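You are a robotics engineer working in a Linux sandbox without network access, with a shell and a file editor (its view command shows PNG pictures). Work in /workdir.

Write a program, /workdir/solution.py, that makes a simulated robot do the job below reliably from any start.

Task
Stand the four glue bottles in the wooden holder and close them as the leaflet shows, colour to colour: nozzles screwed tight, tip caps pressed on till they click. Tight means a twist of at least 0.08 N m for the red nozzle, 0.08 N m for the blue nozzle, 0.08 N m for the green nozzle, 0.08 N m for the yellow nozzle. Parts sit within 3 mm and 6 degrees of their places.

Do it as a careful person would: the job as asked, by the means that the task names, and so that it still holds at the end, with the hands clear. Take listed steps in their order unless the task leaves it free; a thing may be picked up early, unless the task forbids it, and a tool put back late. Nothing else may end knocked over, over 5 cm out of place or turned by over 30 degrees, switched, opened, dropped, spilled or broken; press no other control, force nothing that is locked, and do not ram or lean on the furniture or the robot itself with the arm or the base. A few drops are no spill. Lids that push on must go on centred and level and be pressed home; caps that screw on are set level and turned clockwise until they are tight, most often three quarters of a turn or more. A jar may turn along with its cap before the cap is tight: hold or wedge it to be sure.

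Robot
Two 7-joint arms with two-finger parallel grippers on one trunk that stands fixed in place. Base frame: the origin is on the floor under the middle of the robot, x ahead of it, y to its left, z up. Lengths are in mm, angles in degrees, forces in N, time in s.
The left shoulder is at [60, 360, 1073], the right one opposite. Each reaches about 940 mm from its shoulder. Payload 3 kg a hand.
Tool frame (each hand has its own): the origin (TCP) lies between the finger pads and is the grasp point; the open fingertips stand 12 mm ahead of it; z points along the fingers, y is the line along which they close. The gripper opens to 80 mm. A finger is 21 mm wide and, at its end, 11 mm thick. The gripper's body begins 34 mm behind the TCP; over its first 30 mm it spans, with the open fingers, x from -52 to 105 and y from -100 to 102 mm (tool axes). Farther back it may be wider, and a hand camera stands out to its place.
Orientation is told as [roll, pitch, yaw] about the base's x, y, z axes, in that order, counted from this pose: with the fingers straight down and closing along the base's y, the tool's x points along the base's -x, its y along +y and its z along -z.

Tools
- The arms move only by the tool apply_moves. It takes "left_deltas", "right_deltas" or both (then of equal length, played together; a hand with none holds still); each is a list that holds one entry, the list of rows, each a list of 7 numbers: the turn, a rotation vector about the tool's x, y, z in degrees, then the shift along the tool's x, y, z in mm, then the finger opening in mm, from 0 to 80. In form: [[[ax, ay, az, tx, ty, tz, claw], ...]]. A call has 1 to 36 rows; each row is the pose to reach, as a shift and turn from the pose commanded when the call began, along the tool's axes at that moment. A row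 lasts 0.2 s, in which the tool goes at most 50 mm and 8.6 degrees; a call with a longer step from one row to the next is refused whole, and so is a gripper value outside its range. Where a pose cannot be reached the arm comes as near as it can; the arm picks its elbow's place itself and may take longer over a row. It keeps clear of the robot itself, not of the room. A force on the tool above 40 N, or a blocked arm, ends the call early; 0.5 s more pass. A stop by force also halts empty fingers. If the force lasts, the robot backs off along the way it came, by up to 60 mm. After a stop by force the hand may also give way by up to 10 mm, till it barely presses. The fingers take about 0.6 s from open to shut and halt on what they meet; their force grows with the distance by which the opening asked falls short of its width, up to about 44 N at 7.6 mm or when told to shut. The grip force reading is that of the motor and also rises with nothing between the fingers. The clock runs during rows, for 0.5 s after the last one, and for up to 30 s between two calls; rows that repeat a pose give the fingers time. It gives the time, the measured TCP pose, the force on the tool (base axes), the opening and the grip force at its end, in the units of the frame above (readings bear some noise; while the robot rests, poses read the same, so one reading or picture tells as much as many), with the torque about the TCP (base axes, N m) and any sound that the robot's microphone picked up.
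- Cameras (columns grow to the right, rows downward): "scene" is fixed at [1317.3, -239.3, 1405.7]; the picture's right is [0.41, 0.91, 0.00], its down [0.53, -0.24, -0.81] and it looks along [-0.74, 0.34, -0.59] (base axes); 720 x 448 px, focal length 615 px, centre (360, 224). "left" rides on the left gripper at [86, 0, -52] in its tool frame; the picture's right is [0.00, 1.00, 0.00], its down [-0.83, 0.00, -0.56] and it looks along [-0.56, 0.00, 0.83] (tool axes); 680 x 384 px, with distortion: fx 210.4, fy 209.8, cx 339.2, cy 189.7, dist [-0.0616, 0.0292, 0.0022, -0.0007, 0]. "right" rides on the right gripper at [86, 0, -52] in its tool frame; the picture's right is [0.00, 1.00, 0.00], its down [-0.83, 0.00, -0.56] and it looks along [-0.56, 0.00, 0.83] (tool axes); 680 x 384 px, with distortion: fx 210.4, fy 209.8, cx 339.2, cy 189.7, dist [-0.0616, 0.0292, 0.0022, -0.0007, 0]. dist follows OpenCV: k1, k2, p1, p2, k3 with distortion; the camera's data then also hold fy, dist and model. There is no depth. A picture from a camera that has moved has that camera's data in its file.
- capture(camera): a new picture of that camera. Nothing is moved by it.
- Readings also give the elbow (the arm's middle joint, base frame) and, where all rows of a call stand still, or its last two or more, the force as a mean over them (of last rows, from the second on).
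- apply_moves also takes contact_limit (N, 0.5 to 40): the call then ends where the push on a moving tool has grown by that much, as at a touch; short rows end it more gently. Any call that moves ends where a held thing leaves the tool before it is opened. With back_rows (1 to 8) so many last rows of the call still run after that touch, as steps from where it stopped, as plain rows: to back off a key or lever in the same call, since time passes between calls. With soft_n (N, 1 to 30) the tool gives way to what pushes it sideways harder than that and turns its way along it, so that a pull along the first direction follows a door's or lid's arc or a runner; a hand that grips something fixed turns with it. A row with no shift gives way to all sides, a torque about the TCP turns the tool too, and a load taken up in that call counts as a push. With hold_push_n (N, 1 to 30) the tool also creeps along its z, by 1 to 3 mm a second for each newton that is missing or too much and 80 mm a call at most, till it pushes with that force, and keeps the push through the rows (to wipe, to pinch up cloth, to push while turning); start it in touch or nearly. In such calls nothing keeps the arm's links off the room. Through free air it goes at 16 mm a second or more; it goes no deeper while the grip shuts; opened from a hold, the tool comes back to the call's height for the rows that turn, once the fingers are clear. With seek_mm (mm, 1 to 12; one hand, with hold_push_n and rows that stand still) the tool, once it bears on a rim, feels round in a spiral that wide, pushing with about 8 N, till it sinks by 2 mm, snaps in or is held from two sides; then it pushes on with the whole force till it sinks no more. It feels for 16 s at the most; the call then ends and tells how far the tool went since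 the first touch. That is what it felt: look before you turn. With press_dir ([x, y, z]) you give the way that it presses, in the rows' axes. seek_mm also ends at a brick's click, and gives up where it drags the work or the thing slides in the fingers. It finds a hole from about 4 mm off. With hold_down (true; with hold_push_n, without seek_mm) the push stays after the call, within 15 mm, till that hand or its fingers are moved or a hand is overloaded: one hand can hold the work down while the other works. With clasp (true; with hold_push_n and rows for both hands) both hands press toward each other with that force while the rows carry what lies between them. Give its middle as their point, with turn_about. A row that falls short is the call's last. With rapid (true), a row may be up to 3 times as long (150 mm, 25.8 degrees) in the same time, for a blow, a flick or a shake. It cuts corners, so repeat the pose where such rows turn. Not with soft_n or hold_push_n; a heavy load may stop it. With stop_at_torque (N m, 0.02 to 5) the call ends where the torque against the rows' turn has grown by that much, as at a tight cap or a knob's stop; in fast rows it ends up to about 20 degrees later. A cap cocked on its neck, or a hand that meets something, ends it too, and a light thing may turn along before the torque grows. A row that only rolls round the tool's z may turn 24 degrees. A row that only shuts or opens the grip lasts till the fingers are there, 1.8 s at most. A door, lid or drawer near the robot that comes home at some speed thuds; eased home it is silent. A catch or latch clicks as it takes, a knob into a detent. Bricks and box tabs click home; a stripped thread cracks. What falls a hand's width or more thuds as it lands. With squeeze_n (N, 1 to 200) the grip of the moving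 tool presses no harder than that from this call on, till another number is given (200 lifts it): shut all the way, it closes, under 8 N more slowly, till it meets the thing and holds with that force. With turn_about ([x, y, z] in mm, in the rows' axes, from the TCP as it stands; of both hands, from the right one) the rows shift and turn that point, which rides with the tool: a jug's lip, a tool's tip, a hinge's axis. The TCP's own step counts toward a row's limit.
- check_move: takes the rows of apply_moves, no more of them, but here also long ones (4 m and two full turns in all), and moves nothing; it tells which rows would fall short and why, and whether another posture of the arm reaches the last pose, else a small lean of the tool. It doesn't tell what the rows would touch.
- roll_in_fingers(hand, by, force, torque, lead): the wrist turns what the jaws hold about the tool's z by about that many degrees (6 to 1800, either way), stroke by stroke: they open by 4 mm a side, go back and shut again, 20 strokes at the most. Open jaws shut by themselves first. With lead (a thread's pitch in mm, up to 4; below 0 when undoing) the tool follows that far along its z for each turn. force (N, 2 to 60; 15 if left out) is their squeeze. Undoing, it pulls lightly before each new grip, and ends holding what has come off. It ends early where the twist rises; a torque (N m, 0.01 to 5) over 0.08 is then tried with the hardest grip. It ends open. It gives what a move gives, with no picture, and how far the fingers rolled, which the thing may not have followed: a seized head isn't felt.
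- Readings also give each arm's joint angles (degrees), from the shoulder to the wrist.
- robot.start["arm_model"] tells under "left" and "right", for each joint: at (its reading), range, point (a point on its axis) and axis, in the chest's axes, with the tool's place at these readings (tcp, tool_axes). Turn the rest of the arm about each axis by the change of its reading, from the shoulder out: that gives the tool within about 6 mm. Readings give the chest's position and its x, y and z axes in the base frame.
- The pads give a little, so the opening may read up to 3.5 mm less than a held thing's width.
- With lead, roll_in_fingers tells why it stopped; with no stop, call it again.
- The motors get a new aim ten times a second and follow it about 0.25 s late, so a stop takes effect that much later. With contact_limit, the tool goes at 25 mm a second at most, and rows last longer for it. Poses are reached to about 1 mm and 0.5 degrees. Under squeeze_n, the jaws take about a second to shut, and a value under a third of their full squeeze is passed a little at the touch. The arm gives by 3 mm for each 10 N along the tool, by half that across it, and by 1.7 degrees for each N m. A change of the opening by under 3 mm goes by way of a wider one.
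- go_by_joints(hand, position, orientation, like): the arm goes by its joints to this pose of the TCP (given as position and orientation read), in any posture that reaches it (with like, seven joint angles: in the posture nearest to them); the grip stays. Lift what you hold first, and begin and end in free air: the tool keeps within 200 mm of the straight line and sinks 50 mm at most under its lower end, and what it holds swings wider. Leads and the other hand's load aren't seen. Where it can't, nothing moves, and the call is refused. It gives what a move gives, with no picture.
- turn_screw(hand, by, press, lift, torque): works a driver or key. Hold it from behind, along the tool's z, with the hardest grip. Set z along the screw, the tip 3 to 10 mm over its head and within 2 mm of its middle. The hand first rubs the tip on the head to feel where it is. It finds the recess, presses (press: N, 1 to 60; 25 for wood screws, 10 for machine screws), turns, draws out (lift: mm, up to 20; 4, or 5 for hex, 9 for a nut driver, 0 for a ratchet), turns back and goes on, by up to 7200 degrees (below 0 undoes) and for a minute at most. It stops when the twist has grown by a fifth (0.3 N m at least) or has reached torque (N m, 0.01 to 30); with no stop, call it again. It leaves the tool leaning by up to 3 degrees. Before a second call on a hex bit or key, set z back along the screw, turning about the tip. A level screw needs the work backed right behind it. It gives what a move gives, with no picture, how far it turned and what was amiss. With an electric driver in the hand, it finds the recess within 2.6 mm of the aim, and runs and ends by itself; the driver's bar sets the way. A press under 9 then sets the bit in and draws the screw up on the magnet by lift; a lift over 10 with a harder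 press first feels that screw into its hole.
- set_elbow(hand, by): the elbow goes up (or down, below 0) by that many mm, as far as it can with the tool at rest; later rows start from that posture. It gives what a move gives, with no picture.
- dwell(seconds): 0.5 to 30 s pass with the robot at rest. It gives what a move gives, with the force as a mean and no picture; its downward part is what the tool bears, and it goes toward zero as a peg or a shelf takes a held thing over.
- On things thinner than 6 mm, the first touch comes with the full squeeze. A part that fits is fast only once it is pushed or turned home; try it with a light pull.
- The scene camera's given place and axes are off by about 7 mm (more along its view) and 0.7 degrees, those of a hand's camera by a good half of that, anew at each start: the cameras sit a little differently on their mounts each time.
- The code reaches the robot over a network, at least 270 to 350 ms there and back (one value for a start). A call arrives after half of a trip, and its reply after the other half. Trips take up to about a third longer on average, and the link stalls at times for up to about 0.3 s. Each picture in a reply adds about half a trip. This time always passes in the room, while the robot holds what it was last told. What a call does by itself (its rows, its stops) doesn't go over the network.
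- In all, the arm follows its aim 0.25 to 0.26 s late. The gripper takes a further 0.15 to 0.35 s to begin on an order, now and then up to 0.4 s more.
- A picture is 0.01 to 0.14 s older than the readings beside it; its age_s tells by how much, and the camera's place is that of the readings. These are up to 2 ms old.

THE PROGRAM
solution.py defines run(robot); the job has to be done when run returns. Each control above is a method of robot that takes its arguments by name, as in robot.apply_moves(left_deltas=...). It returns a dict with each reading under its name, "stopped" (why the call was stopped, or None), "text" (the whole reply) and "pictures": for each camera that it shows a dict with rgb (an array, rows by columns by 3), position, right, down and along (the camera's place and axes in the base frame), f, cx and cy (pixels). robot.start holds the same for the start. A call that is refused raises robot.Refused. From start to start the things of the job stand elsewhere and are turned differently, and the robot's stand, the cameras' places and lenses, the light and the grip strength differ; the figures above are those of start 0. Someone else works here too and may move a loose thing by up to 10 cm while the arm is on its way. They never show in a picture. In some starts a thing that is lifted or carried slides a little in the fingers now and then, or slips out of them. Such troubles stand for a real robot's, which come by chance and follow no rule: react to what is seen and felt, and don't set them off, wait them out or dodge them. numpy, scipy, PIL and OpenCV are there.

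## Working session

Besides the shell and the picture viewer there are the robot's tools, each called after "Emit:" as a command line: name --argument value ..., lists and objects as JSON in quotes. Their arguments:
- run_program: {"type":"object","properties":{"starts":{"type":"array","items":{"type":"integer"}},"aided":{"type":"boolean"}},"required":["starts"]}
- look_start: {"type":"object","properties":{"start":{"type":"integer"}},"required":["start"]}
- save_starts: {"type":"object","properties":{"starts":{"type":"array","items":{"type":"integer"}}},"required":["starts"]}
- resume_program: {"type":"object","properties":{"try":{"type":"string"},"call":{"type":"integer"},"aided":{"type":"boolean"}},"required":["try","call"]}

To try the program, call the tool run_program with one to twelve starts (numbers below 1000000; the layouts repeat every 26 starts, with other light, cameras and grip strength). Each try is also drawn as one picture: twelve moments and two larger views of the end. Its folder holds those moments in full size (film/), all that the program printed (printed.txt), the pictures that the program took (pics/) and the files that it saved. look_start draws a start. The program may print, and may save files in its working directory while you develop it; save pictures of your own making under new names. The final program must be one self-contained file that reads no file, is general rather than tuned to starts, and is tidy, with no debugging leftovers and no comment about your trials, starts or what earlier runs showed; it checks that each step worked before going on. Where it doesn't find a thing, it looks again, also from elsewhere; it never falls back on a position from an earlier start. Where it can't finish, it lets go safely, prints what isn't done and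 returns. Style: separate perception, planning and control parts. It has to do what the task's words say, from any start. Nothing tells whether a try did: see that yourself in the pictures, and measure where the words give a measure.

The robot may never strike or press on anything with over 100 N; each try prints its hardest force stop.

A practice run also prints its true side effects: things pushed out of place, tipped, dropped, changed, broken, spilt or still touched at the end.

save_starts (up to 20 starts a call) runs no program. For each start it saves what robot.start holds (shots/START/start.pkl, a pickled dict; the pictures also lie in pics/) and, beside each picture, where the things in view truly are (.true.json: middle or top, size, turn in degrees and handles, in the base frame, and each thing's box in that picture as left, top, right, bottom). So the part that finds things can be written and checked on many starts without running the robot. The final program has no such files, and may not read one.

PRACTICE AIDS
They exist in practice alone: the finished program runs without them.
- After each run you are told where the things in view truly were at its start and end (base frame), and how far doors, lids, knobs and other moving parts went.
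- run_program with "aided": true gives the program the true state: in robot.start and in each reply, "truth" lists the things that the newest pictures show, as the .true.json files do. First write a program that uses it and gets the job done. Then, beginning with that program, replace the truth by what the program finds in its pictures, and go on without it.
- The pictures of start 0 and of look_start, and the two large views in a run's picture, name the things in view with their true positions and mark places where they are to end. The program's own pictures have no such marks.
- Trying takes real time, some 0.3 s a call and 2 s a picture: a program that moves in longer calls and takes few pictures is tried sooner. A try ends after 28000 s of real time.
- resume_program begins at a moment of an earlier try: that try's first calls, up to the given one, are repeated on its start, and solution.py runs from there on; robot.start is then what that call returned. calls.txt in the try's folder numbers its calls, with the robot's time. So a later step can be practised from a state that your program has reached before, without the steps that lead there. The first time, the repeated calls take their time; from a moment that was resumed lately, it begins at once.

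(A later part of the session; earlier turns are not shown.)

```bash
cd /workdir && cat src/b_view.py src/c_edges.py src/d_holder.py
```

```text
# ======================================================================================================================
# Perception: cameras and pictures
# ======================================================================================================================

# Hue, the hue distances at which membership is full and nil, and the saturations at which it is nil and full.
HUES = {"red": (0, 9, 15, 0.30, 0.42), "blue": (222, 15, 25, 0.26, 0.38), "green": (130, 28, 42, 0.16, 0.27),
        "yellow": (50, 9, 15, 0.32, 0.45), "wood": (25, 9, 15, 0.12, 0.22)}
# Mixes of red, green and blue that fall where a surface of that kind ends.
CHANNELS = {"red": (1.0, -1.0, 0.0), "blue": (-0.8, -0.2, 1.0), "green": (-0.9, 1.0, -0.1),
            "yellow": (0.2, 0.8, -1.0), "wood": (1.0, 0.0, -1.0), "dark": (-0.5, -0.35, -0.15),
            "any": (0.0, 0.0, 0.0)}


def white_balanced(rgb):
    """Scales red and blue so that the commonest near-grey of the brighter half becomes grey."""
    pixels = cv2.GaussianBlur(rgb, (0, 0), 1.0)[::4, ::4].reshape(-1, 3).astype(np.float32) + 1
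    brightness = pixels.mean(1)
    pixels = pixels[(brightness >= np.percentile(brightness, 40)) & (pixels.min(1) < 250)]
    tint, cast = np.log(pixels[:, [0, 2]] / pixels[:, [1]]), np.zeros(2)
    for spread in (0.2, 0.12, 0.08, 0.06):
        weight = np.exp(-((tint - cast) ** 2).sum(1) / (2 * spread ** 2))
        cast = np.clip(weight @ tint / (weight.sum() + 1e-9), -0.2, 0.2)
    return (rgb * np.exp([-cast[0], 0.0, -cast[1]]) / 255).astype(np.float32)


def packed(values, kind=np.uint8):
    """Values of at most 1 as an image of whole numbers, which takes little memory."""
    return (np.clip(values, -1.0, 1.0) * np.iinfo(kind).max).round().astype(kind)


def sample(image, uv, method=cv2.INTER_LINEAR):
    """The packed image's values at any array of pixel positions; zero outside."""
    flat = np.clip(uv.reshape(-1, 2), -9, 9999).astype(np.float32)
    count, width = len(flat), 1024
    grid = np.zeros((count // width + 1, width, 2), np.float32)
    grid.reshape(-1, 2)[:count] = flat
    values = cv2.remap(image, grid, None, method) / np.float32(np.iinfo(image.dtype).max)
    return values.reshape((-1,) + image.shape[2:])[:count].reshape(uv.shape[:-1] + image.shape[2:])


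class Mount:
    """Where a camera sits on its hand: the place that the robot gives for it, and the error of that place."""

    def __init__(self, picture, tool):
        axes = np.array([picture["right"], picture["down"], picture["along"]], float).T
        self.given = tool.inverse @ Frame(np.array(picture["position"], float), Rotation.from_matrix(axes).as_matrix())
        self.error = Frame.step(np.zeros(6))


class View:
    """One picture, with the pose and the opening of the hand that took it."""

    def __init__(self, picture, mount, tool, opening):
        self.mount, self.tool, self.opening = mount, tool, opening
        self.focal = np.array([picture["f"], picture.get("fy", picture["f"])], float)
        self.centre = np.array([picture["cx"], picture["cy"]], float) - 0.5
        self.distortion = np.array(picture.get("dist", np.zeros(5)), float)
        self.rgb = np.ascontiguousarray(picture["rgb"])

    @property
    def camera(self):
        return self.tool @ self.mount.given @ self.mount.error

    def project(self, points, camera=None):
        camera = camera or self.camera
        local = (points - camera.p) @ camera.R
        depth = np.maximum(local[..., 2], 1e-3)
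        x, y = np.clip(local[..., 0] / depth, -4, 4), np.clip(local[..., 1] / depth, -4, 4)
        k1, k2, p1, p2, k3 = self.distortion
        r2 = x * x + y * y
        radial = 1 + r2 * (k1 + r2 * (k2 + r2 * k3))
        bent = np.stack([x * radial + 2 * p1 * x * y + p2 * (r2 + 2 * x * x),
                         y * radial + 2 * p2 * x * y + p1 * (r2 + 2 * y * y)], -1)
        return bent * self.focal + self.centre

    def rays(self, uv):
        lens = np.array([[self.focal[0], 0, self.centre[0]], [0, self.focal[1], self.centre[1]], [0, 0, 1]])
        flat = cv2.undistortPointsIter(np.array(uv, float).reshape(-1, 1, 2), lens, self.distortion, None, None,
                                       (cv2.TERM_CRITERIA_COUNT, 20, 0)).reshape(-1, 2)
        return unit(np.c_[flat, np.ones(len(flat))] @ self.camera.R.T)

    def smoothed(self):
        return cv2.GaussianBlur(white_balanced(self.rgb), (0, 0), 0.6)

    @cached_property
    def colour(self):
        """For each colour, how much each pixel belongs to it; under "bright", how bright it is."""
        hue, saturation, value = cv2.split(cv2.cvtColor(self.smoothed(), cv2.COLOR_RGB2HSV))
        maps = {name: packed(ramp(np.abs(wrap(hue - middle)), nil, full) * ramp(saturation, pale, rich)
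                             * ramp(value, 0.04, 0.08)) for name, (middle, full, nil, pale, rich) in HUES.items()}
        return {**maps, "bright": packed(value)}

    @cached_property
    def slopes(self):
        smooth = self.smoothed()
        return [packed(cv2.Scharr(smooth, -1, dx, 1 - dx, scale=1 / 32), np.int16) for dx in (1, 0)]

    def blobs(self, colour, mask=255):
        """The middles of the patches of one colour."""
        _, _, stats, middles = cv2.connectedComponentsWithStats(((self.colour[colour] & mask) > 127).astype(np.uint8))
        return middles[1:][stats[1:, cv2.CC_STAT_AREA] >= 6]

    @cached_property
    def fingers(self):
        return [solid.at(self.tool) for solid in finger_solids(self.opening)]

    @cached_property
    def frame_mask(self):
        """Set but for the picture's border and the strip that the palm takes up."""
        palm = self.project(self.tool(np.linspace((21.0, -100.0, -34.0), (21.0, 100.0, -34.0), 21)))
        mask = np.zeros(self.rgb.shape[:2], np.uint8)
        mask[3:min(int(palm[:, 1].min()), len(mask) - 3), 3:-3] = 255
        return mask

    @cached_property
    def open_mask(self):
        """Set where the picture shows neither the palm nor the fingers and the shade close to them."""
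        return self.without(self.frame_mask, [solid.corners for solid in self.fingers])

    def without(self, mask, bodies):
        """The mask, cleared in and just round the outlines of these sets of points."""
        mask = mask.copy()
        for points in bodies:
            if ((points - self.camera.p) @ self.camera.R[:, 2]).min() > 5:
                outline = cv2.convexHull(self.project(points).round().astype(np.int32))
                cv2.fillConvexPoly(mask, outline, 0)
                cv2.polylines(mask, [outline], True, 0, 3)
        return mask

    def shows(self, points, solids=()):
        """Which of these points are in the picture, clear of the hand and not behind the solids."""
        shown = sample(self.open_mask, self.project(points)) > 0.99
        for solid in solids:
            shown[shown] = ~solid.hides(points[shown], self.camera.p, 0.8)
        return shown

# ======================================================================================================================
# Perception: fitting models to edges
# ======================================================================================================================

@dataclass
class Edges:
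    """Points on a model's edges, the edges' directions, the ways out of the surface, and the channel of each."""
    points: np.ndarray
    along: np.ndarray
    outward: np.ndarray
    channel: np.ndarray

    @staticmethod
    def of(points, along, outward, channel):
        points = np.asarray(points, float).reshape(-1, 3)
        return Edges(points, *(np.broadcast_to(np.asarray(v, float), points.shape) for v in (along, outward, channel)))

    @staticmethod
    def line(start, end, outward, channel, count):
        start, end = np.array(start, float), np.array(end, float)
        share = np.linspace(0.15, 0.85, count)[:, None]
        return Edges.of(start + share * (end - start), unit(end - start), outward, channel)

    @staticmethod
    def join(pieces):
        return Edges(*(np.vstack([getattr(piece, name) for piece in pieces])
                       for name in ("points", "along", "outward", "channel")))

    def __getitem__(self, chosen):
        return Edges(self.points[chosen], self.along[chosen], self.outward[chosen], self.channel[chosen])


@dataclass
class Trace:
    """Where the edges of a model were found in one picture."""
    view: View
    points: np.ndarray
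    found: np.ndarray
    normals: np.ndarray
    weights: np.ndarray
    sought: int

    def misses(self, frame, camera=None):
        """The distances in pixels, across the edges, between the model at this frame and what was found."""
        return ((self.view.project(frame(self.points), camera) - self.found) * self.normals).sum(1)


def trace_edges(view, model, frame, reach, solids=()):
    """Looks for each edge point of the model within reach (pixels) of where it is expected."""
    edges = model.edges(frame.inverse(view.camera.p))
    uv = view.project(frame(edges.points))
    spaced = np.unique(np.floor(uv / 2) @ (1.0, 1e4), return_index=True)[1]
    shown = spaced[view.shows(frame(edges.points[spaced]), solids)]
    edges, uv = edges[shown], uv[shown]
    along = unit(view.project(frame(edges.points + 0.05 * edges.along)) - uv)
    normals = along[:, ::-1] * (1, -1)
    outward = view.project(frame(edges.points + 0.05 * edges.outward)) - uv
    normals *= np.where((normals * outward).sum(1) < 0, -1, 1)[:, None]
    steps = np.arange(-reach - 0.5, reach + 0.51, 0.5)
    probes = uv[:, None] + steps[:, None] * normals[:, None]
    slope = sum(sample(image, probes, cv2.INTER_CUBIC) * normals[:, None, [k]] for k, image in enumerate(view.slopes))
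    response = np.where(edges.channel.any(1)[:, None], -(slope * edges.channel[:, None]).sum(2),
                        np.linalg.norm(slope, axis=2) * 0.6)
    before, middle, after = response[:, :-2], response[:, 1:-1], response[:, 2:]
    peaks = np.where((middle >= before) & (middle > after), middle, 0.0)
    rows = np.arange(len(uv))
    best = (peaks * np.exp(-0.5 * (steps[1:-1] / reach) ** 2)).argmax(1)
    a, b, c = before[rows, best], middle[rows, best], after[rows, best]
    offset = steps[1:-1][best] + 0.25 * (a - c) / np.minimum(a - 2 * b + c, -1e-9)
    weights = ramp(peaks[rows, best], 0.008, 0.035)
    good = weights > 0
    return Trace(view, edges.points[good], (uv + offset[:, None] * normals)[good], normals[good], weights[good],
                 len(uv))


def solve_robustly(misses, weights, spread, scale, start=None):
    """The parameters that make the misses small; spread is how far each parameter may be expected to stray."""
    values = np.zeros(len(spread)) if start is None else np.array(start, float)
    for _ in range(5):
        now = misses(values)
        slopes = np.stack([(misses(values + 0.01 * e) - now) / 0.01 for e in np.eye(len(values))], 1)
        trust = weights / (1 + (now / scale) ** 2) / 0.5 ** 2
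        stiffness = slopes.T @ (slopes * trust[:, None]) + np.diag(spread ** -2.0)
        values = values - np.linalg.solve(stiffness, slopes.T @ (trust * now) + values / spread ** 2)
    return values


@dataclass
class Fit:
    """A fitted pose, the number of its edge points in sight, and the share of them that agree with it."""
    frame: Frame
    sought: int
    agreement: float
    traces: list


def fit_model(model, frame, views, spread, solids=(), reaches=(4.0, 2.5, 1.5), pivot=None):
    """Moves the model onto its edges in the views. spread limits its shifts and turns along the pivot's axes."""
    spread, pivot = np.array(spread, float), pivot or frame
    free, local = spread > 0, pivot.inverse @ frame

    def placed(values):
        change = np.zeros(6)
        change[free] = values
        return pivot @ Frame.step(change) @ local

    def misses(values):
        moved = placed(values)
        return np.concatenate([trace.misses(moved) for trace in traces])

    values = np.zeros(free.sum())
    for reach in reaches:
        traces = [trace_edges(view, model, placed(values), reach, solids) for view in views]
        weights = np.concatenate([trace.weights for trace in traces])
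        values = solve_robustly(misses, weights, spread[free], 0.3 * reach, values)
    sought = sum(trace.sought for trace in traces)
    return Fit(placed(values), sought, float((np.abs(misses(values)) < 0.8).sum() / max(sought, 12)), traces)

# ======================================================================================================================
# Perception: the holder, and the cameras' mounts
# ======================================================================================================================

@dataclass
class Holder:
    frame: Frame
    order: tuple

    @property
    def table(self):
        return float(self.frame.p[2])

    def pocket(self, colour):
        """The frame of a bottle that stands in the pocket of this colour."""
        return self.frame @ Frame.upright(POCKET_X[self.order.index(colour)], 0.0, HOLDER_PLATE[2], 90.0)

    def mark(self, colour):
        """The corners of the colour mark beside a pocket."""
        xs = POCKET_X[self.order.index(colour)] + POCKET_SIZE[0] * np.array([-0.5, 0.5])
        return self.frame(list(itertools.product(xs, MARK_Y, HOLDER_SIZE[2:])))

    @property
    def solids(self):
        return [Solid.box(size * (-0.5, -0.5, 0), size * (0.5, 0.5, 1)).at(self.frame)
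                for size in (HOLDER_SIZE, HOLDER_PLATE)]

    def edges(self, eye):
        """The edges of the pockets' mouths and of the colour marks, and the top's outline against the table."""
        (_, width, top), (short, long) = HOLDER_SIZE * (0.5, 0.5, 1), POCKET_SIZE / 2
        pieces = []
        for x, colour in zip(POCKET_X, self.order):
            pieces.append(Edges.line((x - short, long, top), (x + short, long, top), (0, 1, 0), CHANNELS["dark"], 5))
            for side in (-1, 1):
                at = x + side * short
                pieces.append(Edges.line((at, -long, top), (at, long, top), (side, 0, 0), CHANNELS["dark"], 8))
                pieces.append(Edges.line((at, MARK_Y[0], top), (at, MARK_Y[1], top), (side, 0, 0), CHANNELS[colour], 2))
            pieces.append(Edges.line((x - short, MARK_Y[1], top), (x + short, MARK_Y[1], top), (0, 1, 0),
                                     CHANNELS[colour], 4))
        for x in (POCKET_X[:-1] + POCKET_X[1:]) / 2:
            for side in (-1, 1):
                if side * eye[1] < width - 10:
                    pieces.append(Edges.line((x - short, side * width, top), (x + short, side * width, top),
                                             (0, side, 0), CHANNELS["wood"], 5))
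        return Edges.join(pieces)


def holder_guesses(view):
    """Poses (x, y, z, yaw) that put two of the holder's marks on two coloured patches of the picture."""
    patches = [(colour, uv) for colour in COLOURS for uv in view.blobs(colour)]
    if len(patches) < 2:
        return np.zeros((0, 4))
    rays = view.rays([uv for _, uv in patches])
    names = np.array([colour for colour, _ in patches])[rays[:, 2] < -0.25]
    rays = rays[rays[:, 2] < -0.25]
    spread = rays[:, :2] / -rays[:, 2:]
    first, second = np.nonzero(names[:, None] != names)
    gap = spread[second] - spread[first]
    guesses = []
    for i, j in ((0, 3), (0, 2), (1, 3)):
        drop = (POCKET_X[j] - POCKET_X[i]) / np.maximum(np.linalg.norm(gap, axis=1), 1e-6)
        along = unit(gap)
        middle = (view.camera.p[:2] + drop[:, None] * spread[first] - POCKET_X[i] * along
                  - np.mean(MARK_Y) * along[:, ::-1] * (-1, 1))
        guesses.append(np.c_[middle, view.camera.p[2] - drop - HOLDER_SIZE[2],
                             np.degrees(np.arctan2(along[:, 1], along[:, 0]))])
    guesses = np.vstack(guesses)
    return guesses[(np.abs(guesses[:, 2] - 750) < 150) & (np.linalg.norm(guesses[:, :2], axis=1) < 1100)]


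def spot_holder(view):
    """The likeliest holder in one picture, as a fit, or None."""
    guesses = holder_guesses(view)
    if not len(guesses):
        return None
    cos, sin = (f(np.radians(guesses[:, 3:])) for f in (np.cos, np.sin))

    def read(image, xs, ys):
        x, y = (grid.ravel() for grid in np.meshgrid(xs, ys, indexing="ij"))
        points = np.stack([cos * x - sin * y, sin * x + cos * y, 0 * cos * x + HOLDER_SIZE[2]], -1)
        return sample(image, view.project(points + guesses[:, None, :3]))

    walls, rail = POCKET_X[:-1] + 32, [np.mean(MARK_Y)]
    marks = np.stack([read(view.colour[colour], (POCKET_X[:, None] + (-9, 0, 9)).ravel(), rail)
                      .reshape(-1, 4, 3).mean(2) for colour in COLOURS], 2)
    orders = np.array(list(itertools.permutations(range(4))))
    match = marks[:, np.arange(4), orders].mean(2)
    wood = np.c_[read(view.colour["wood"], walls, (-36, -15, 15)), read(view.colour["wood"], POCKET_X, [36])].mean(1)
    value = view.colour["bright"]
    hollow = ramp(read(value, POCKET_X, (-15, 15)).mean(1) / (read(value, walls, (-15, 15)).mean(1) + 1e-3), 1.0, 0.6)
    score = match.max(1) * wood * (0.3 + 0.7 * hollow)
    best = None
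    for k in np.argsort(-score)[:3]:
        if score[k] > 0.12:
            holder = Holder(Frame.upright(*guesses[k]), tuple(COLOURS[c] for c in orders[match[k].argmax()]))
            fit = fit_model(holder, holder.frame, [view], (30, 30, 30, 0.3, 0.3, 10), (), (7.0, 5.0, 3.0, 2.0, 1.5))
            if fit.agreement > 0.45 and (best is None or fit.agreement > best[1].agreement):
                best = Holder(fit.frame, holder.order), fit
    return best


def calibrate(views):
    """Finds the holder, if it shows, together with the cameras' true mounts, from pictures at different hand poses."""
    spotted = [found for found in map(spot_holder, views) if found]
    if not spotted:
        return None
    holder = max(spotted, key=lambda found: found[1].agreement)[0]
    middle = np.median([found.frame.p for found, _ in spotted], axis=0)
    holder = Holder(Frame.upright(*middle, holder.frame.yaw), holder.order)
    traces = [fit.traces[0] for found, fit in spotted if np.linalg.norm(found.frame.p - middle) < 40]
    mounts = list(dict.fromkeys(view.mount for view in views))
    spread = np.r_[30.0, 30.0, 30.0, 5.0, np.tile([4.0, 4.0, 4.0, 0.5, 0.5, 0.5], len(mounts))]
    origin = holder.frame

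    def unpack(values):
        for mount, change in zip(mounts, values[4:].reshape(-1, 6)):
            mount.error = Frame.step(change)
        return origin @ Frame.upright(*values[:4])

    def misses(values):
        frame = unpack(values)
        return np.concatenate([trace.misses(frame) for trace in traces])

    values = None
    for scale, reach in ((4.0, 0), (1.0, 2.5), (0.6, 1.5), (0.4, 0)):
        values = solve_robustly(misses, np.concatenate([trace.weights for trace in traces]), spread, scale, values)
        holder = Holder(unpack(values), holder.order)
        if reach:
            traces = [trace_edges(view, holder, holder.frame, reach) for view in views]
    return holder
```

Emit:
run_program --starts '[72,78,79,80,81,82,83,84,85,86]'

```text
start 72: the program ran to its end; ended at 834 s after 292 calls; force stops 0; side effects: none; picture: runs/036_start72/film.png
truly, at the start (base frame, mm): red-labelled glue bottle middle [547.0, -90.0, 793.0], turned 43.0 degrees; blue-labelled glue bottle middle [379.0, -56.0, 793.0], turned 157.0 degrees; green-labelled glue bottle middle [592.0, 162.0, 793.0], turned -178.0 degrees; yellow-labelled glue bottle middle [337.0, 186.0, 793.0], turned 26.0 degrees; red nozzle middle [267.0, 122.0, 757.0], turned -82.0 degrees; red tip cap middle [662.0, -46.0, 752.0], turned 107.0 degrees; blue nozzle middle [496.0, 210.0, 757.0], turned -94.0 degrees; blue tip cap middle [644.0, -107.0, 752.0], turned 135.0 degrees; green nozzle middle [309.0, -66.0, 757.0], turned 175.0 degrees; green tip cap middle [659.0, 214.0, 752.0], turned 143.0 degrees; yellow nozzle middle [612.0, -24.0, 757.0], turned -129.0 degrees; yellow tip cap middle [487.0, -19.0, 752.0], turned -122.0 degrees; glue bottle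 leaflet middle [465.0, 404.0, 873.0], turned 0.0 degrees; white pouch bundle middle [735.0, -55.0, 748.0], turned 3.0 degrees; pink pouch bundle middle [735.0, 215.0, 748.0], turned 2.0 degrees; yellow pouch bundle middle [735.0, 80.0, 748.0], turned -4.0 degrees
truly, at the end (base frame, mm): red-labelled glue bottle middle [370.0, 60.0, 801.0], turned 90.0 degrees; blue-labelled glue bottle middle [432.0, 60.0, 801.0], turned 90.0 degrees; green-labelled glue bottle middle [497.0, 60.0, 801.0], turned -89.0 degrees; yellow-labelled glue bottle middle [561.0, 60.0, 801.0], turned 91.0 degrees; red nozzle middle [370.0, 60.0, 861.0], turned -94.0 degrees; red tip cap middle [370.0, 60.0, 871.0], turned 110.0 degrees; blue nozzle middle [432.0, 60.0, 861.0], turned -81.0 degrees; blue tip cap middle [432.0, 60.0, 871.0], turned 134.0 degrees; green nozzle middle [497.0, 60.0, 861.0], turned 175.0 degrees; green tip cap middle [497.0, 60.0, 871.0], turned 144.0 degrees; yellow nozzle middle [561.0, 60.0, 861.0], turned -113.0 degrees; yellow tip cap middle [561.0, 60.0, 871.0], turned -107.0 degrees
All four bottles stand closed in the holder.

start 78: the program ran to its end; ended at 929 s after 325 calls; force stops 0; side effects: none; picture: runs/036_start78/film.png
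truly, at the start (base frame, mm): red-labelled glue bottle middle [848.0, -36.0, 793.0], turned -161.0 degrees; blue-labelled glue bottle middle [694.0, 163.0, 793.0], turned -19.0 degrees; green-labelled glue bottle middle [818.0, 171.0, 793.0], turned -178.0 degrees; yellow-labelled glue bottle middle [544.0, 186.0, 793.0], turned -48.0 degrees; red nozzle middle [790.0, 268.0, 757.0], turned 127.0 degrees; red tip cap middle [607.0, -49.0, 752.0], turned 136.0 degrees; blue nozzle middle [507.0, -16.0, 757.0], turned 128.0 degrees; blue tip cap middle [877.0, 101.0, 752.0], turned 20.0 degrees; green nozzle middle [653.0, -45.0, 757.0], turned 170.0 degrees; green tip cap middle [473.0, 55.0, 752.0], turned -75.0 degrees; yellow nozzle middle [676.0, -94.0, 757.0], turned -76.0 degrees; yellow tip cap middle [535.0, -73.0, 752.0], turned -58.0 degrees; glue bottle leaflet middle [752.0, 416.0, 873.0], turned -2.0 degrees
truly, at the end (base frame, mm): red-labelled glue bottle middle [569.0, 60.0, 801.0], turned -89.0 degrees; blue-labelled glue bottle middle [632.0, 60.0, 801.0], turned -90.0 degrees; green-labelled glue bottle middle [697.0, 59.0, 801.0], turned 90.0 degrees; yellow-labelled glue bottle middle [761.0, 60.0, 801.0], turned -89.0 degrees; red nozzle middle [569.0, 60.0, 861.0], turned 86.0 degrees; red tip cap middle [569.0, 60.0, 871.0], turned 137.0 degrees; blue nozzle middle [632.0, 60.0, 861.0], turned 113.0 degrees; blue tip cap middle [632.0, 60.0, 871.0], turned -111.0 degrees; green nozzle middle [697.0, 59.0, 861.0], turned 171.0 degrees; green tip cap middle [697.0, 59.0, 871.0], turned -65.0 degrees; yellow nozzle middle [761.0, 60.0, 861.0], turned -60.0 degrees; yellow tip cap middle [761.0, 60.0, 871.0], turned -66.0 degrees
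All four bottles stand closed in the holder.

start 79: the program ran to its end; ended at 889 s after 326 calls; force stops 0; side effects: none; picture: runs/036_start79/film.png
truly, at the start (base frame, mm): red-labelled glue bottle middle [687.0, 166.0, 793.0], turned -135.0 degrees; blue-labelled glue bottle middle [594.0, 179.0, 793.0], turned -99.0 degrees; green-labelled glue bottle middle [835.0, -45.0, 793.0], turned -116.0 degrees; yellow-labelled glue bottle middle [727.0, 101.0, 793.0], turned -127.0 degrees; red nozzle middle [494.0, 9.0, 757.0], turned 152.0 degrees; red tip cap middle [485.0, -57.0, 752.0], turned 173.0 degrees; blue nozzle middle [711.0, -211.0, 757.0], turned 1.0 degrees; blue tip cap middle [580.0, -72.0, 752.0], turned 122.0 degrees; green nozzle middle [637.0, 226.0, 757.0], turned 128.0 degrees; green tip cap middle [625.0, -134.0, 752.0], turned 170.0 degrees; yellow nozzle middle [777.0, 14.0, 757.0], turned 84.0 degrees; yellow tip cap middle [562.0, -162.0, 752.0], turned -50.0 degrees; white pouch bundle middle [764.0, -276.0, 748.0], turned -42.0 degrees; glue bottle leaflet middle [943.0, 231.0, 873.0], turned -44.0 degrees; yellow pouch bundle middle [859.0, -180.0, 748.0], turned -49.0 degrees
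truly, at the end (base frame, mm): red-labelled glue bottle middle [586.0, 64.0, 801.0], turned -135.0 degrees; blue-labelled glue bottle middle [632.0, 19.0, 801.0], turned 46.0 degrees; green-labelled glue bottle middle [677.0, -27.0, 801.0], turned -134.0 degrees; yellow-labelled glue bottle middle [722.0, -72.0, 801.0], turned -135.0 degrees; red nozzle middle [586.0, 64.0, 861.0], turned 152.0 degrees; red tip cap middle [586.0, 64.0, 871.0], turned 157.0 degrees; blue nozzle middle [632.0, 19.0, 861.0], turned 1.0 degrees; blue tip cap middle [632.0, 19.0, 871.0], turned 122.0 degrees; green nozzle middle [677.0, -27.0, 861.0], turned 129.0 degrees; green tip cap middle [677.0, -27.0, 871.0], turned 170.0 degrees; yellow nozzle middle [722.0, -72.0, 861.0], turned 115.0 degrees; yellow tip cap middle [722.0, -72.0, 871.0], turned -63.0 degrees
All four bottles stand closed in the holder.

start 80: the program ran to its end; ended at 849 s after 307 calls; force stops 0; side effects: none; picture: runs/036_start80/film.png
truly, at the start (base frame, mm): red-labelled glue bottle middle [738.0, 18.0, 793.0], turned -38.0 degrees; blue-labelled glue bottle middle [630.0, 45.0, 793.0], turned -47.0 degrees; green-labelled glue bottle middle [636.0, -275.0, 793.0], turned -176.0 degrees; yellow-labelled glue bottle middle [571.0, 112.0, 793.0], turned -164.0 degrees; red nozzle middle [784.0, -120.0, 757.0], turned -179.0 degrees; red tip cap middle [692.0, -6.0, 752.0], turned 9.0 degrees; blue nozzle middle [491.0, -131.0, 757.0], turned -124.0 degrees; blue tip cap middle [503.0, -220.0, 752.0], turned -162.0 degrees; green nozzle middle [401.0, -115.0, 757.0], turned -39.0 degrees; green tip cap middle [493.0, 84.0, 752.0], turned 21.0 degrees; yellow nozzle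 middle [424.0, -162.0, 757.0], turned -26.0 degrees; yellow tip cap middle [574.0, -240.0, 752.0], turned -107.0 degrees; glue bottle leaflet middle [841.0, 164.0, 873.0], turned -50.0 degrees; white pouch bundle middle [693.0, -346.0, 748.0], turned -42.0 degrees; yellow pouch bundle middle [788.0, -251.0, 748.0], turned -49.0 degrees
truly, at the end (base frame, mm): red-labelled glue bottle middle [515.0, -7.0, 801.0], turned -135.0 degrees; blue-labelled glue bottle middle [560.0, -52.0, 801.0], turned 47.0 degrees; green-labelled glue bottle middle [606.0, -97.0, 801.0], turned -133.0 degrees; yellow-labelled glue bottle middle [651.0, -142.0, 801.0], turned -133.0 degrees; red nozzle middle [515.0, -7.0, 861.0], turned 180.0 degrees; red tip cap middle [515.0, -7.0, 871.0], turned 24.0 degrees; blue nozzle middle [560.0, -52.0, 861.0], turned -168.0 degrees; blue tip cap middle [560.0, -52.0, 871.0], turned -161.0 degrees; green nozzle middle [606.0, -97.0, 861.0], turned -37.0 degrees; green tip cap middle [606.0, -97.0, 871.0], turned 24.0 degrees; yellow nozzle middle [651.0, -142.0, 861.0], turned 7.0 degrees; yellow tip cap middle [651.0, -142.0, 871.0], turned -120.0 degrees
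All four bottles stand closed in the holder.

start 81: the program ran to its end; ended at 845 s after 292 calls; force stops 0; side effects: none; picture: runs/036_start81/film.png
truly, at the start (base frame, mm): red-labelled glue bottle middle [594.0, 188.0, 793.0], turned 7.0 degrees; blue-labelled glue bottle middle [394.0, 197.0, 793.0], turned 136.0 degrees; green-labelled glue bottle middle [693.0, 157.0, 793.0], turned 67.0 degrees; yellow-labelled glue bottle middle [613.0, 252.0, 793.0], turned -174.0 degrees; red nozzle middle [464.0, 214.0, 757.0], turned -158.0 degrees; red tip cap middle [400.0, -109.0, 752.0], turned -138.0 degrees; blue nozzle middle [523.0, 171.0, 757.0], turned -81.0 degrees; blue tip cap middle [439.0, -33.0, 752.0], turned 134.0 degrees; green nozzle middle [335.0, 263.0, 757.0], turned -108.0 degrees; green tip cap middle [580.0, -39.0, 752.0], turned -104.0 degrees; yellow nozzle middle [465.0, 139.0, 757.0], turned -126.0 degrees; yellow tip cap middle [525.0, -30.0, 752.0], turned -8.0 degrees; glue bottle leaflet middle [535.0, 404.0, 873.0], turned -2.0 degrees; white pouch bundle middle [785.0, -55.0, 748.0], turned 3.0 degrees; yellow pouch bundle middle [785.0, 80.0, 748.0], turned -4.0 degrees
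truly, at the end (base frame, mm): red-labelled glue bottle middle [419.0, 61.0, 801.0], turned -89.0 degrees; blue-labelled glue bottle middle [483.0, 60.0, 801.0], turned 91.0 degrees; green-labelled glue bottle middle [547.0, 60.0, 801.0], turned 90.0 degrees; yellow-labelled glue bottle middle [611.0, 59.0, 801.0], turned 91.0 degrees; red nozzle middle [419.0, 61.0, 861.0], turned -157.0 degrees; red tip cap middle [419.0, 61.0, 871.0], turned -138.0 degrees; blue nozzle middle [483.0, 60.0, 861.0], turned -95.0 degrees; blue tip cap middle [483.0, 60.0, 871.0], turned 135.0 degrees; green nozzle middle [547.0, 60.0, 861.0], turned -124.0 degrees; green tip cap middle [547.0, 60.0, 871.0], turned -119.0 degrees; yellow nozzle middle [611.0, 59.0, 861.0], turned -136.0 degrees; yellow tip cap middle [611.0, 59.0, 871.0], turned -9.0 degrees
All four bottles stand closed in the holder.

start 82: the program ran to its end; ended at 975 s after 354 calls; force stops 0; side effects: none; picture: runs/036_start82/film.png
truly, at the start (base frame, mm): red-labelled glue bottle middle [712.0, 98.0, 793.0], turned 150.0 degrees; blue-labelled glue bottle middle [560.0, -117.0, 793.0], turned -41.0 degrees; green-labelled glue bottle middle [908.0, -121.0, 793.0], turned 75.0 degrees; yellow-labelled glue bottle middle [496.0, -11.0, 793.0], turned 42.0 degrees; red nozzle middle [863.0, 51.0, 757.0], turned 39.0 degrees; red tip cap middle [775.0, 3.0, 752.0], turned -35.0 degrees; blue nozzle middle [642.0, -188.0, 757.0], turned -73.0 degrees; blue tip cap middle [499.0, -127.0, 752.0], turned 162.0 degrees; green nozzle middle [786.0, -296.0, 757.0], turned 115.0 degrees; green tip cap middle [803.0, 62.0, 752.0], turned -68.0 degrees; yellow nozzle middle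 [697.0, -270.0, 757.0], turned 180.0 degrees; yellow tip cap middle [841.0, -225.0, 752.0], turned 33.0 degrees; white pouch bundle middle [834.0, -346.0, 748.0], turned -42.0 degrees; yellow pouch bundle middle [930.0, -251.0, 748.0], turned -49.0 degrees
truly, at the end (base frame, mm): red-labelled glue bottle middle [657.0, -6.0, 801.0], turned -134.0 degrees; blue-labelled glue bottle middle [703.0, -51.0, 801.0], turned 45.0 degrees; green-labelled glue bottle middle [747.0, -97.0, 801.0], turned -136.0 degrees; yellow-labelled glue bottle middle [793.0, -142.0, 801.0], turned 44.0 degrees; red nozzle middle [657.0, -6.0, 861.0], turned -34.0 degrees; red tip cap middle [657.0, -6.0, 871.0], turned -32.0 degrees; blue nozzle middle [703.0, -51.0, 861.0], turned -54.0 degrees; blue tip cap middle [703.0, -51.0, 871.0], turned 174.0 degrees; green nozzle middle [747.0, -97.0, 861.0], turned 129.0 degrees; green tip cap middle [747.0, -97.0, 871.0], turned -55.0 degrees; yellow nozzle middle [793.0, -142.0, 861.0], turned -164.0 degrees; yellow tip cap middle [793.0, -142.0, 871.0], turned 31.0 degrees
Setback: the hand met something over the red tip cap.
All four bottles stand closed in the holder.

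start 83: the program ran to its end; ended at 903 s after 322 calls; force stops 0; side effects: none; picture: runs/036_start83/film.png
truly, at the start (base frame, mm): red-labelled glue bottle middle [772.0, 41.0, 793.0], turned 129.0 degrees; blue-labelled glue bottle middle [562.0, 15.0, 793.0], turned -60.0 degrees; green-labelled glue bottle middle [682.0, 306.0, 793.0], turned -20.0 degrees; yellow-labelled glue bottle middle [601.0, 305.0, 793.0], turned 36.0 degrees; red nozzle middle [530.0, 240.0, 757.0], turned -47.0 degrees; red tip cap middle [766.0, 325.0, 752.0], turned 14.0 degrees; blue nozzle middle [796.0, 253.0, 757.0], turned -51.0 degrees; blue tip cap middle [687.0, 51.0, 752.0], turned -155.0 degrees; green nozzle middle [542.0, 83.0, 757.0], turned 89.0 degrees; green tip cap middle [443.0, 236.0, 752.0], turned -151.0 degrees; yellow nozzle middle [660.0, -28.0, 757.0], turned -164.0 degrees; yellow tip cap middle [715.0, -27.0, 752.0], turned -112.0 degrees; glue bottle leaflet middle [656.0, 500.0, 873.0], turned 2.0 degrees; white pouch bundle middle [885.0, 45.0, 748.0], turned 3.0 degrees; yellow pouch bundle middle [885.0, 180.0, 748.0], turned -4.0 degrees
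truly, at the end (base frame, mm): red-labelled glue bottle middle [520.0, 160.0, 801.0], turned 90.0 degrees; blue-labelled glue bottle middle [583.0, 160.0, 801.0], turned -89.0 degrees; green-labelled glue bottle middle [647.0, 160.0, 801.0], turned -90.0 degrees; yellow-labelled glue bottle middle [711.0, 159.0, 801.0], turned -89.0 degrees; red nozzle middle [520.0, 160.0, 861.0], turned -62.0 degrees; red tip cap middle [520.0, 160.0, 871.0], turned 3.0 degrees; blue nozzle middle [583.0, 160.0, 861.0], turned -45.0 degrees; blue tip cap middle [583.0, 160.0, 871.0], turned -157.0 degrees; green nozzle middle [647.0, 160.0, 861.0], turned 96.0 degrees; green tip cap middle [647.0, 160.0, 871.0], turned -165.0 degrees; yellow nozzle middle [711.0, 159.0, 861.0], turned -163.0 degrees; yellow tip cap middle [711.0, 159.0, 871.0], turned -95.0 degrees
All four bottles stand closed in the holder.

start 84: the program ran to its end; ended at 807 s after 295 calls; force stops 0; side effects: none; picture: runs/036_start84/film.png
truly, at the start (base frame, mm): red-labelled glue bottle middle [552.0, 209.0, 793.0], turned -28.0 degrees; blue-labelled glue bottle middle [361.0, 297.0, 793.0], turned 95.0 degrees; green-labelled glue bottle middle [647.0, 238.0, 793.0], turned 165.0 degrees; yellow-labelled glue bottle middle [542.0, 280.0, 793.0], turned -174.0 degrees; red nozzle middle [379.0, 219.0, 757.0], turned -30.0 degrees; red tip cap middle [452.0, -4.0, 752.0], turned -75.0 degrees; blue nozzle middle [445.0, -58.0, 757.0], turned 75.0 degrees; blue tip cap middle [485.0, 228.0, 752.0], turned -138.0 degrees; green nozzle middle [460.0, 282.0, 757.0], turned 51.0 degrees; green tip cap middle [309.0, 200.0, 752.0], turned 125.0 degrees; yellow nozzle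 middle [627.0, -49.0, 757.0], turned 34.0 degrees; yellow tip cap middle [426.0, 231.0, 752.0], turned -94.0 degrees; glue bottle leaflet middle [465.0, 454.0, 873.0], turned 0.0 degrees; white pouch bundle middle [735.0, -5.0, 748.0], turned 3.0 degrees; yellow pouch bundle middle [735.0, 130.0, 748.0], turned -4.0 degrees; pink pouch bundle middle [735.0, 265.0, 748.0], turned 2.0 degrees
truly, at the end (base frame, mm): red-labelled glue bottle middle [369.0, 109.0, 801.0], turned 92.0 degrees; blue-labelled glue bottle middle [433.0, 110.0, 801.0], turned 91.0 degrees; green-labelled glue bottle middle [497.0, 110.0, 801.0], turned 90.0 degrees; yellow-labelled glue bottle middle [561.0, 110.0, 801.0], turned -88.0 degrees; red nozzle middle [369.0, 109.0, 861.0], turned -29.0 degrees; red tip cap middle [369.0, 109.0, 871.0], turned -68.0 degrees; blue nozzle middle [433.0, 110.0, 861.0], turned 76.0 degrees; blue tip cap middle [433.0, 110.0, 871.0], turned -136.0 degrees; green nozzle middle [497.0, 110.0, 861.0], turned 36.0 degrees; green tip cap middle [497.0, 110.0, 871.0], turned 124.0 degrees; yellow nozzle middle [561.0, 110.0, 861.0], turned 21.0 degrees; yellow tip cap middle [561.0, 110.0, 871.0], turned -108.0 degrees
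All four bottles stand closed in the holder.

start 85: the program ran to its end; ended at 900 s after 350 calls; force stops 0; side effects: none; picture: runs/036_start85/film.png
truly, at the start (base frame, mm): red-labelled glue bottle middle [462.0, -67.0, 793.0], turned -167.0 degrees; blue-labelled glue bottle middle [383.0, 265.0, 793.0], turned 1.0 degrees; green-labelled glue bottle middle [631.0, 193.0, 793.0], turned 12.0 degrees; yellow-labelled glue bottle middle [384.0, -44.0, 793.0], turned -120.0 degrees; red nozzle middle [570.0, -84.0, 757.0], turned 33.0 degrees; red tip cap middle [442.0, -2.0, 752.0], turned 87.0 degrees; blue nozzle middle [584.0, 250.0, 757.0], turned 47.0 degrees; blue tip cap middle [461.0, -115.0, 752.0], turned 116.0 degrees; green nozzle middle [289.0, -68.0, 757.0], turned -30.0 degrees; green tip cap middle [272.0, -9.0, 752.0], turned 123.0 degrees; yellow nozzle middle [639.0, -92.0, 757.0], turned 63.0 degrees; yellow tip cap middle [666.0, 31.0, 752.0], turned -133.0 degrees; glue bottle leaflet middle [488.0, 413.0, 873.0], turned 1.0 degrees; white pouch bundle middle [735.0, -55.0, 748.0], turned 3.0 degrees; pink pouch bundle middle [735.0, 215.0, 748.0], turned 2.0 degrees; yellow pouch bundle middle [735.0, 80.0, 748.0], turned -4.0 degrees
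truly, at the end (base frame, mm): red-labelled glue bottle middle [369.0, 60.0, 801.0], turned 91.0 degrees; blue-labelled glue bottle middle [433.0, 60.0, 801.0], turned -89.0 degrees; green-labelled glue bottle middle [497.0, 60.0, 801.0], turned -89.0 degrees; yellow-labelled glue bottle middle [561.0, 59.0, 801.0], turned -89.0 degrees; red nozzle middle [369.0, 60.0, 861.0], turned 34.0 degrees; red tip cap middle [369.0, 60.0, 871.0], turned 72.0 degrees; blue nozzle middle [433.0, 60.0, 861.0], turned 107.0 degrees; blue tip cap middle [433.0, 60.0, 871.0], turned 115.0 degrees; green nozzle middle [497.0, 60.0, 861.0], turned -30.0 degrees; green tip cap middle [497.0, 60.0, 871.0], turned 122.0 degrees; yellow nozzle middle [561.0, 59.0, 861.0], turned 80.0 degrees; yellow tip cap middle [561.0, 59.0, 871.0], turned -132.0 degrees
Setback: the seat of the red tip cap is not as expected.
All four bottles stand closed in the holder.

start 86: the program ran to its end; ended at 924 s after 340 calls; force stops 0; side effects: none; picture: runs/036_start86/film.png
truly, at the start (base frame, mm): red-labelled glue bottle middle [705.0, 28.0, 793.0], turned -70.0 degrees; blue-labelled glue bottle middle [423.0, 251.0, 793.0], turned 122.0 degrees; green-labelled glue bottle middle [669.0, 246.0, 793.0], turned -162.0 degrees; yellow-labelled glue bottle middle [687.0, 368.0, 793.0], turned 62.0 degrees; red nozzle middle [420.0, 365.0, 757.0], turned 59.0 degrees; red tip cap middle [628.0, 30.0, 752.0], turned -151.0 degrees; blue nozzle middle [793.0, 241.0, 757.0], turned -149.0 degrees; blue tip cap middle [788.0, 82.0, 752.0], turned 52.0 degrees; green nozzle middle [589.0, 360.0, 757.0], turned 55.0 degrees; green tip cap middle [483.0, 32.0,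 752.0], turned 113.0 degrees; yellow nozzle middle [814.0, 145.0, 757.0], turned -109.0 degrees; yellow tip cap middle [406.0, 149.0, 752.0], turned 18.0 degrees; glue bottle leaflet middle [637.0, 524.0, 873.0], turned -3.0 degrees
truly, at the end (base frame, mm): red-labelled glue bottle middle [519.0, 160.0, 801.0], turned -89.0 degrees; blue-labelled glue bottle middle [583.0, 160.0, 801.0], turned 90.0 degrees; green-labelled glue bottle middle [647.0, 160.0, 801.0], turned 91.0 degrees; yellow-labelled glue bottle middle [711.0, 159.0, 801.0], turned 91.0 degrees; red nozzle middle [519.0, 160.0, 861.0], turned 92.0 degrees; red tip cap middle [519.0, 160.0, 871.0], turned -164.0 degrees; blue nozzle middle [583.0, 160.0, 861.0], turned -148.0 degrees; blue tip cap middle [583.0, 160.0, 871.0], turned 68.0 degrees; green nozzle middle [647.0, 160.0, 861.0], turned 42.0 degrees; green tip cap middle [647.0, 160.0, 871.0], turned 99.0 degrees; yellow nozzle middle [711.0, 159.0, 861.0], turned -102.0 degrees; yellow tip cap middle [711.0, 159.0, 871.0], turned 9.0 degrees
Setback: the left hand did not arrive (stopped in row 7 (left hand): the held thing left the tool; the commanded pose is now the measured one).
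All four bottles stand closed in the holder.
```

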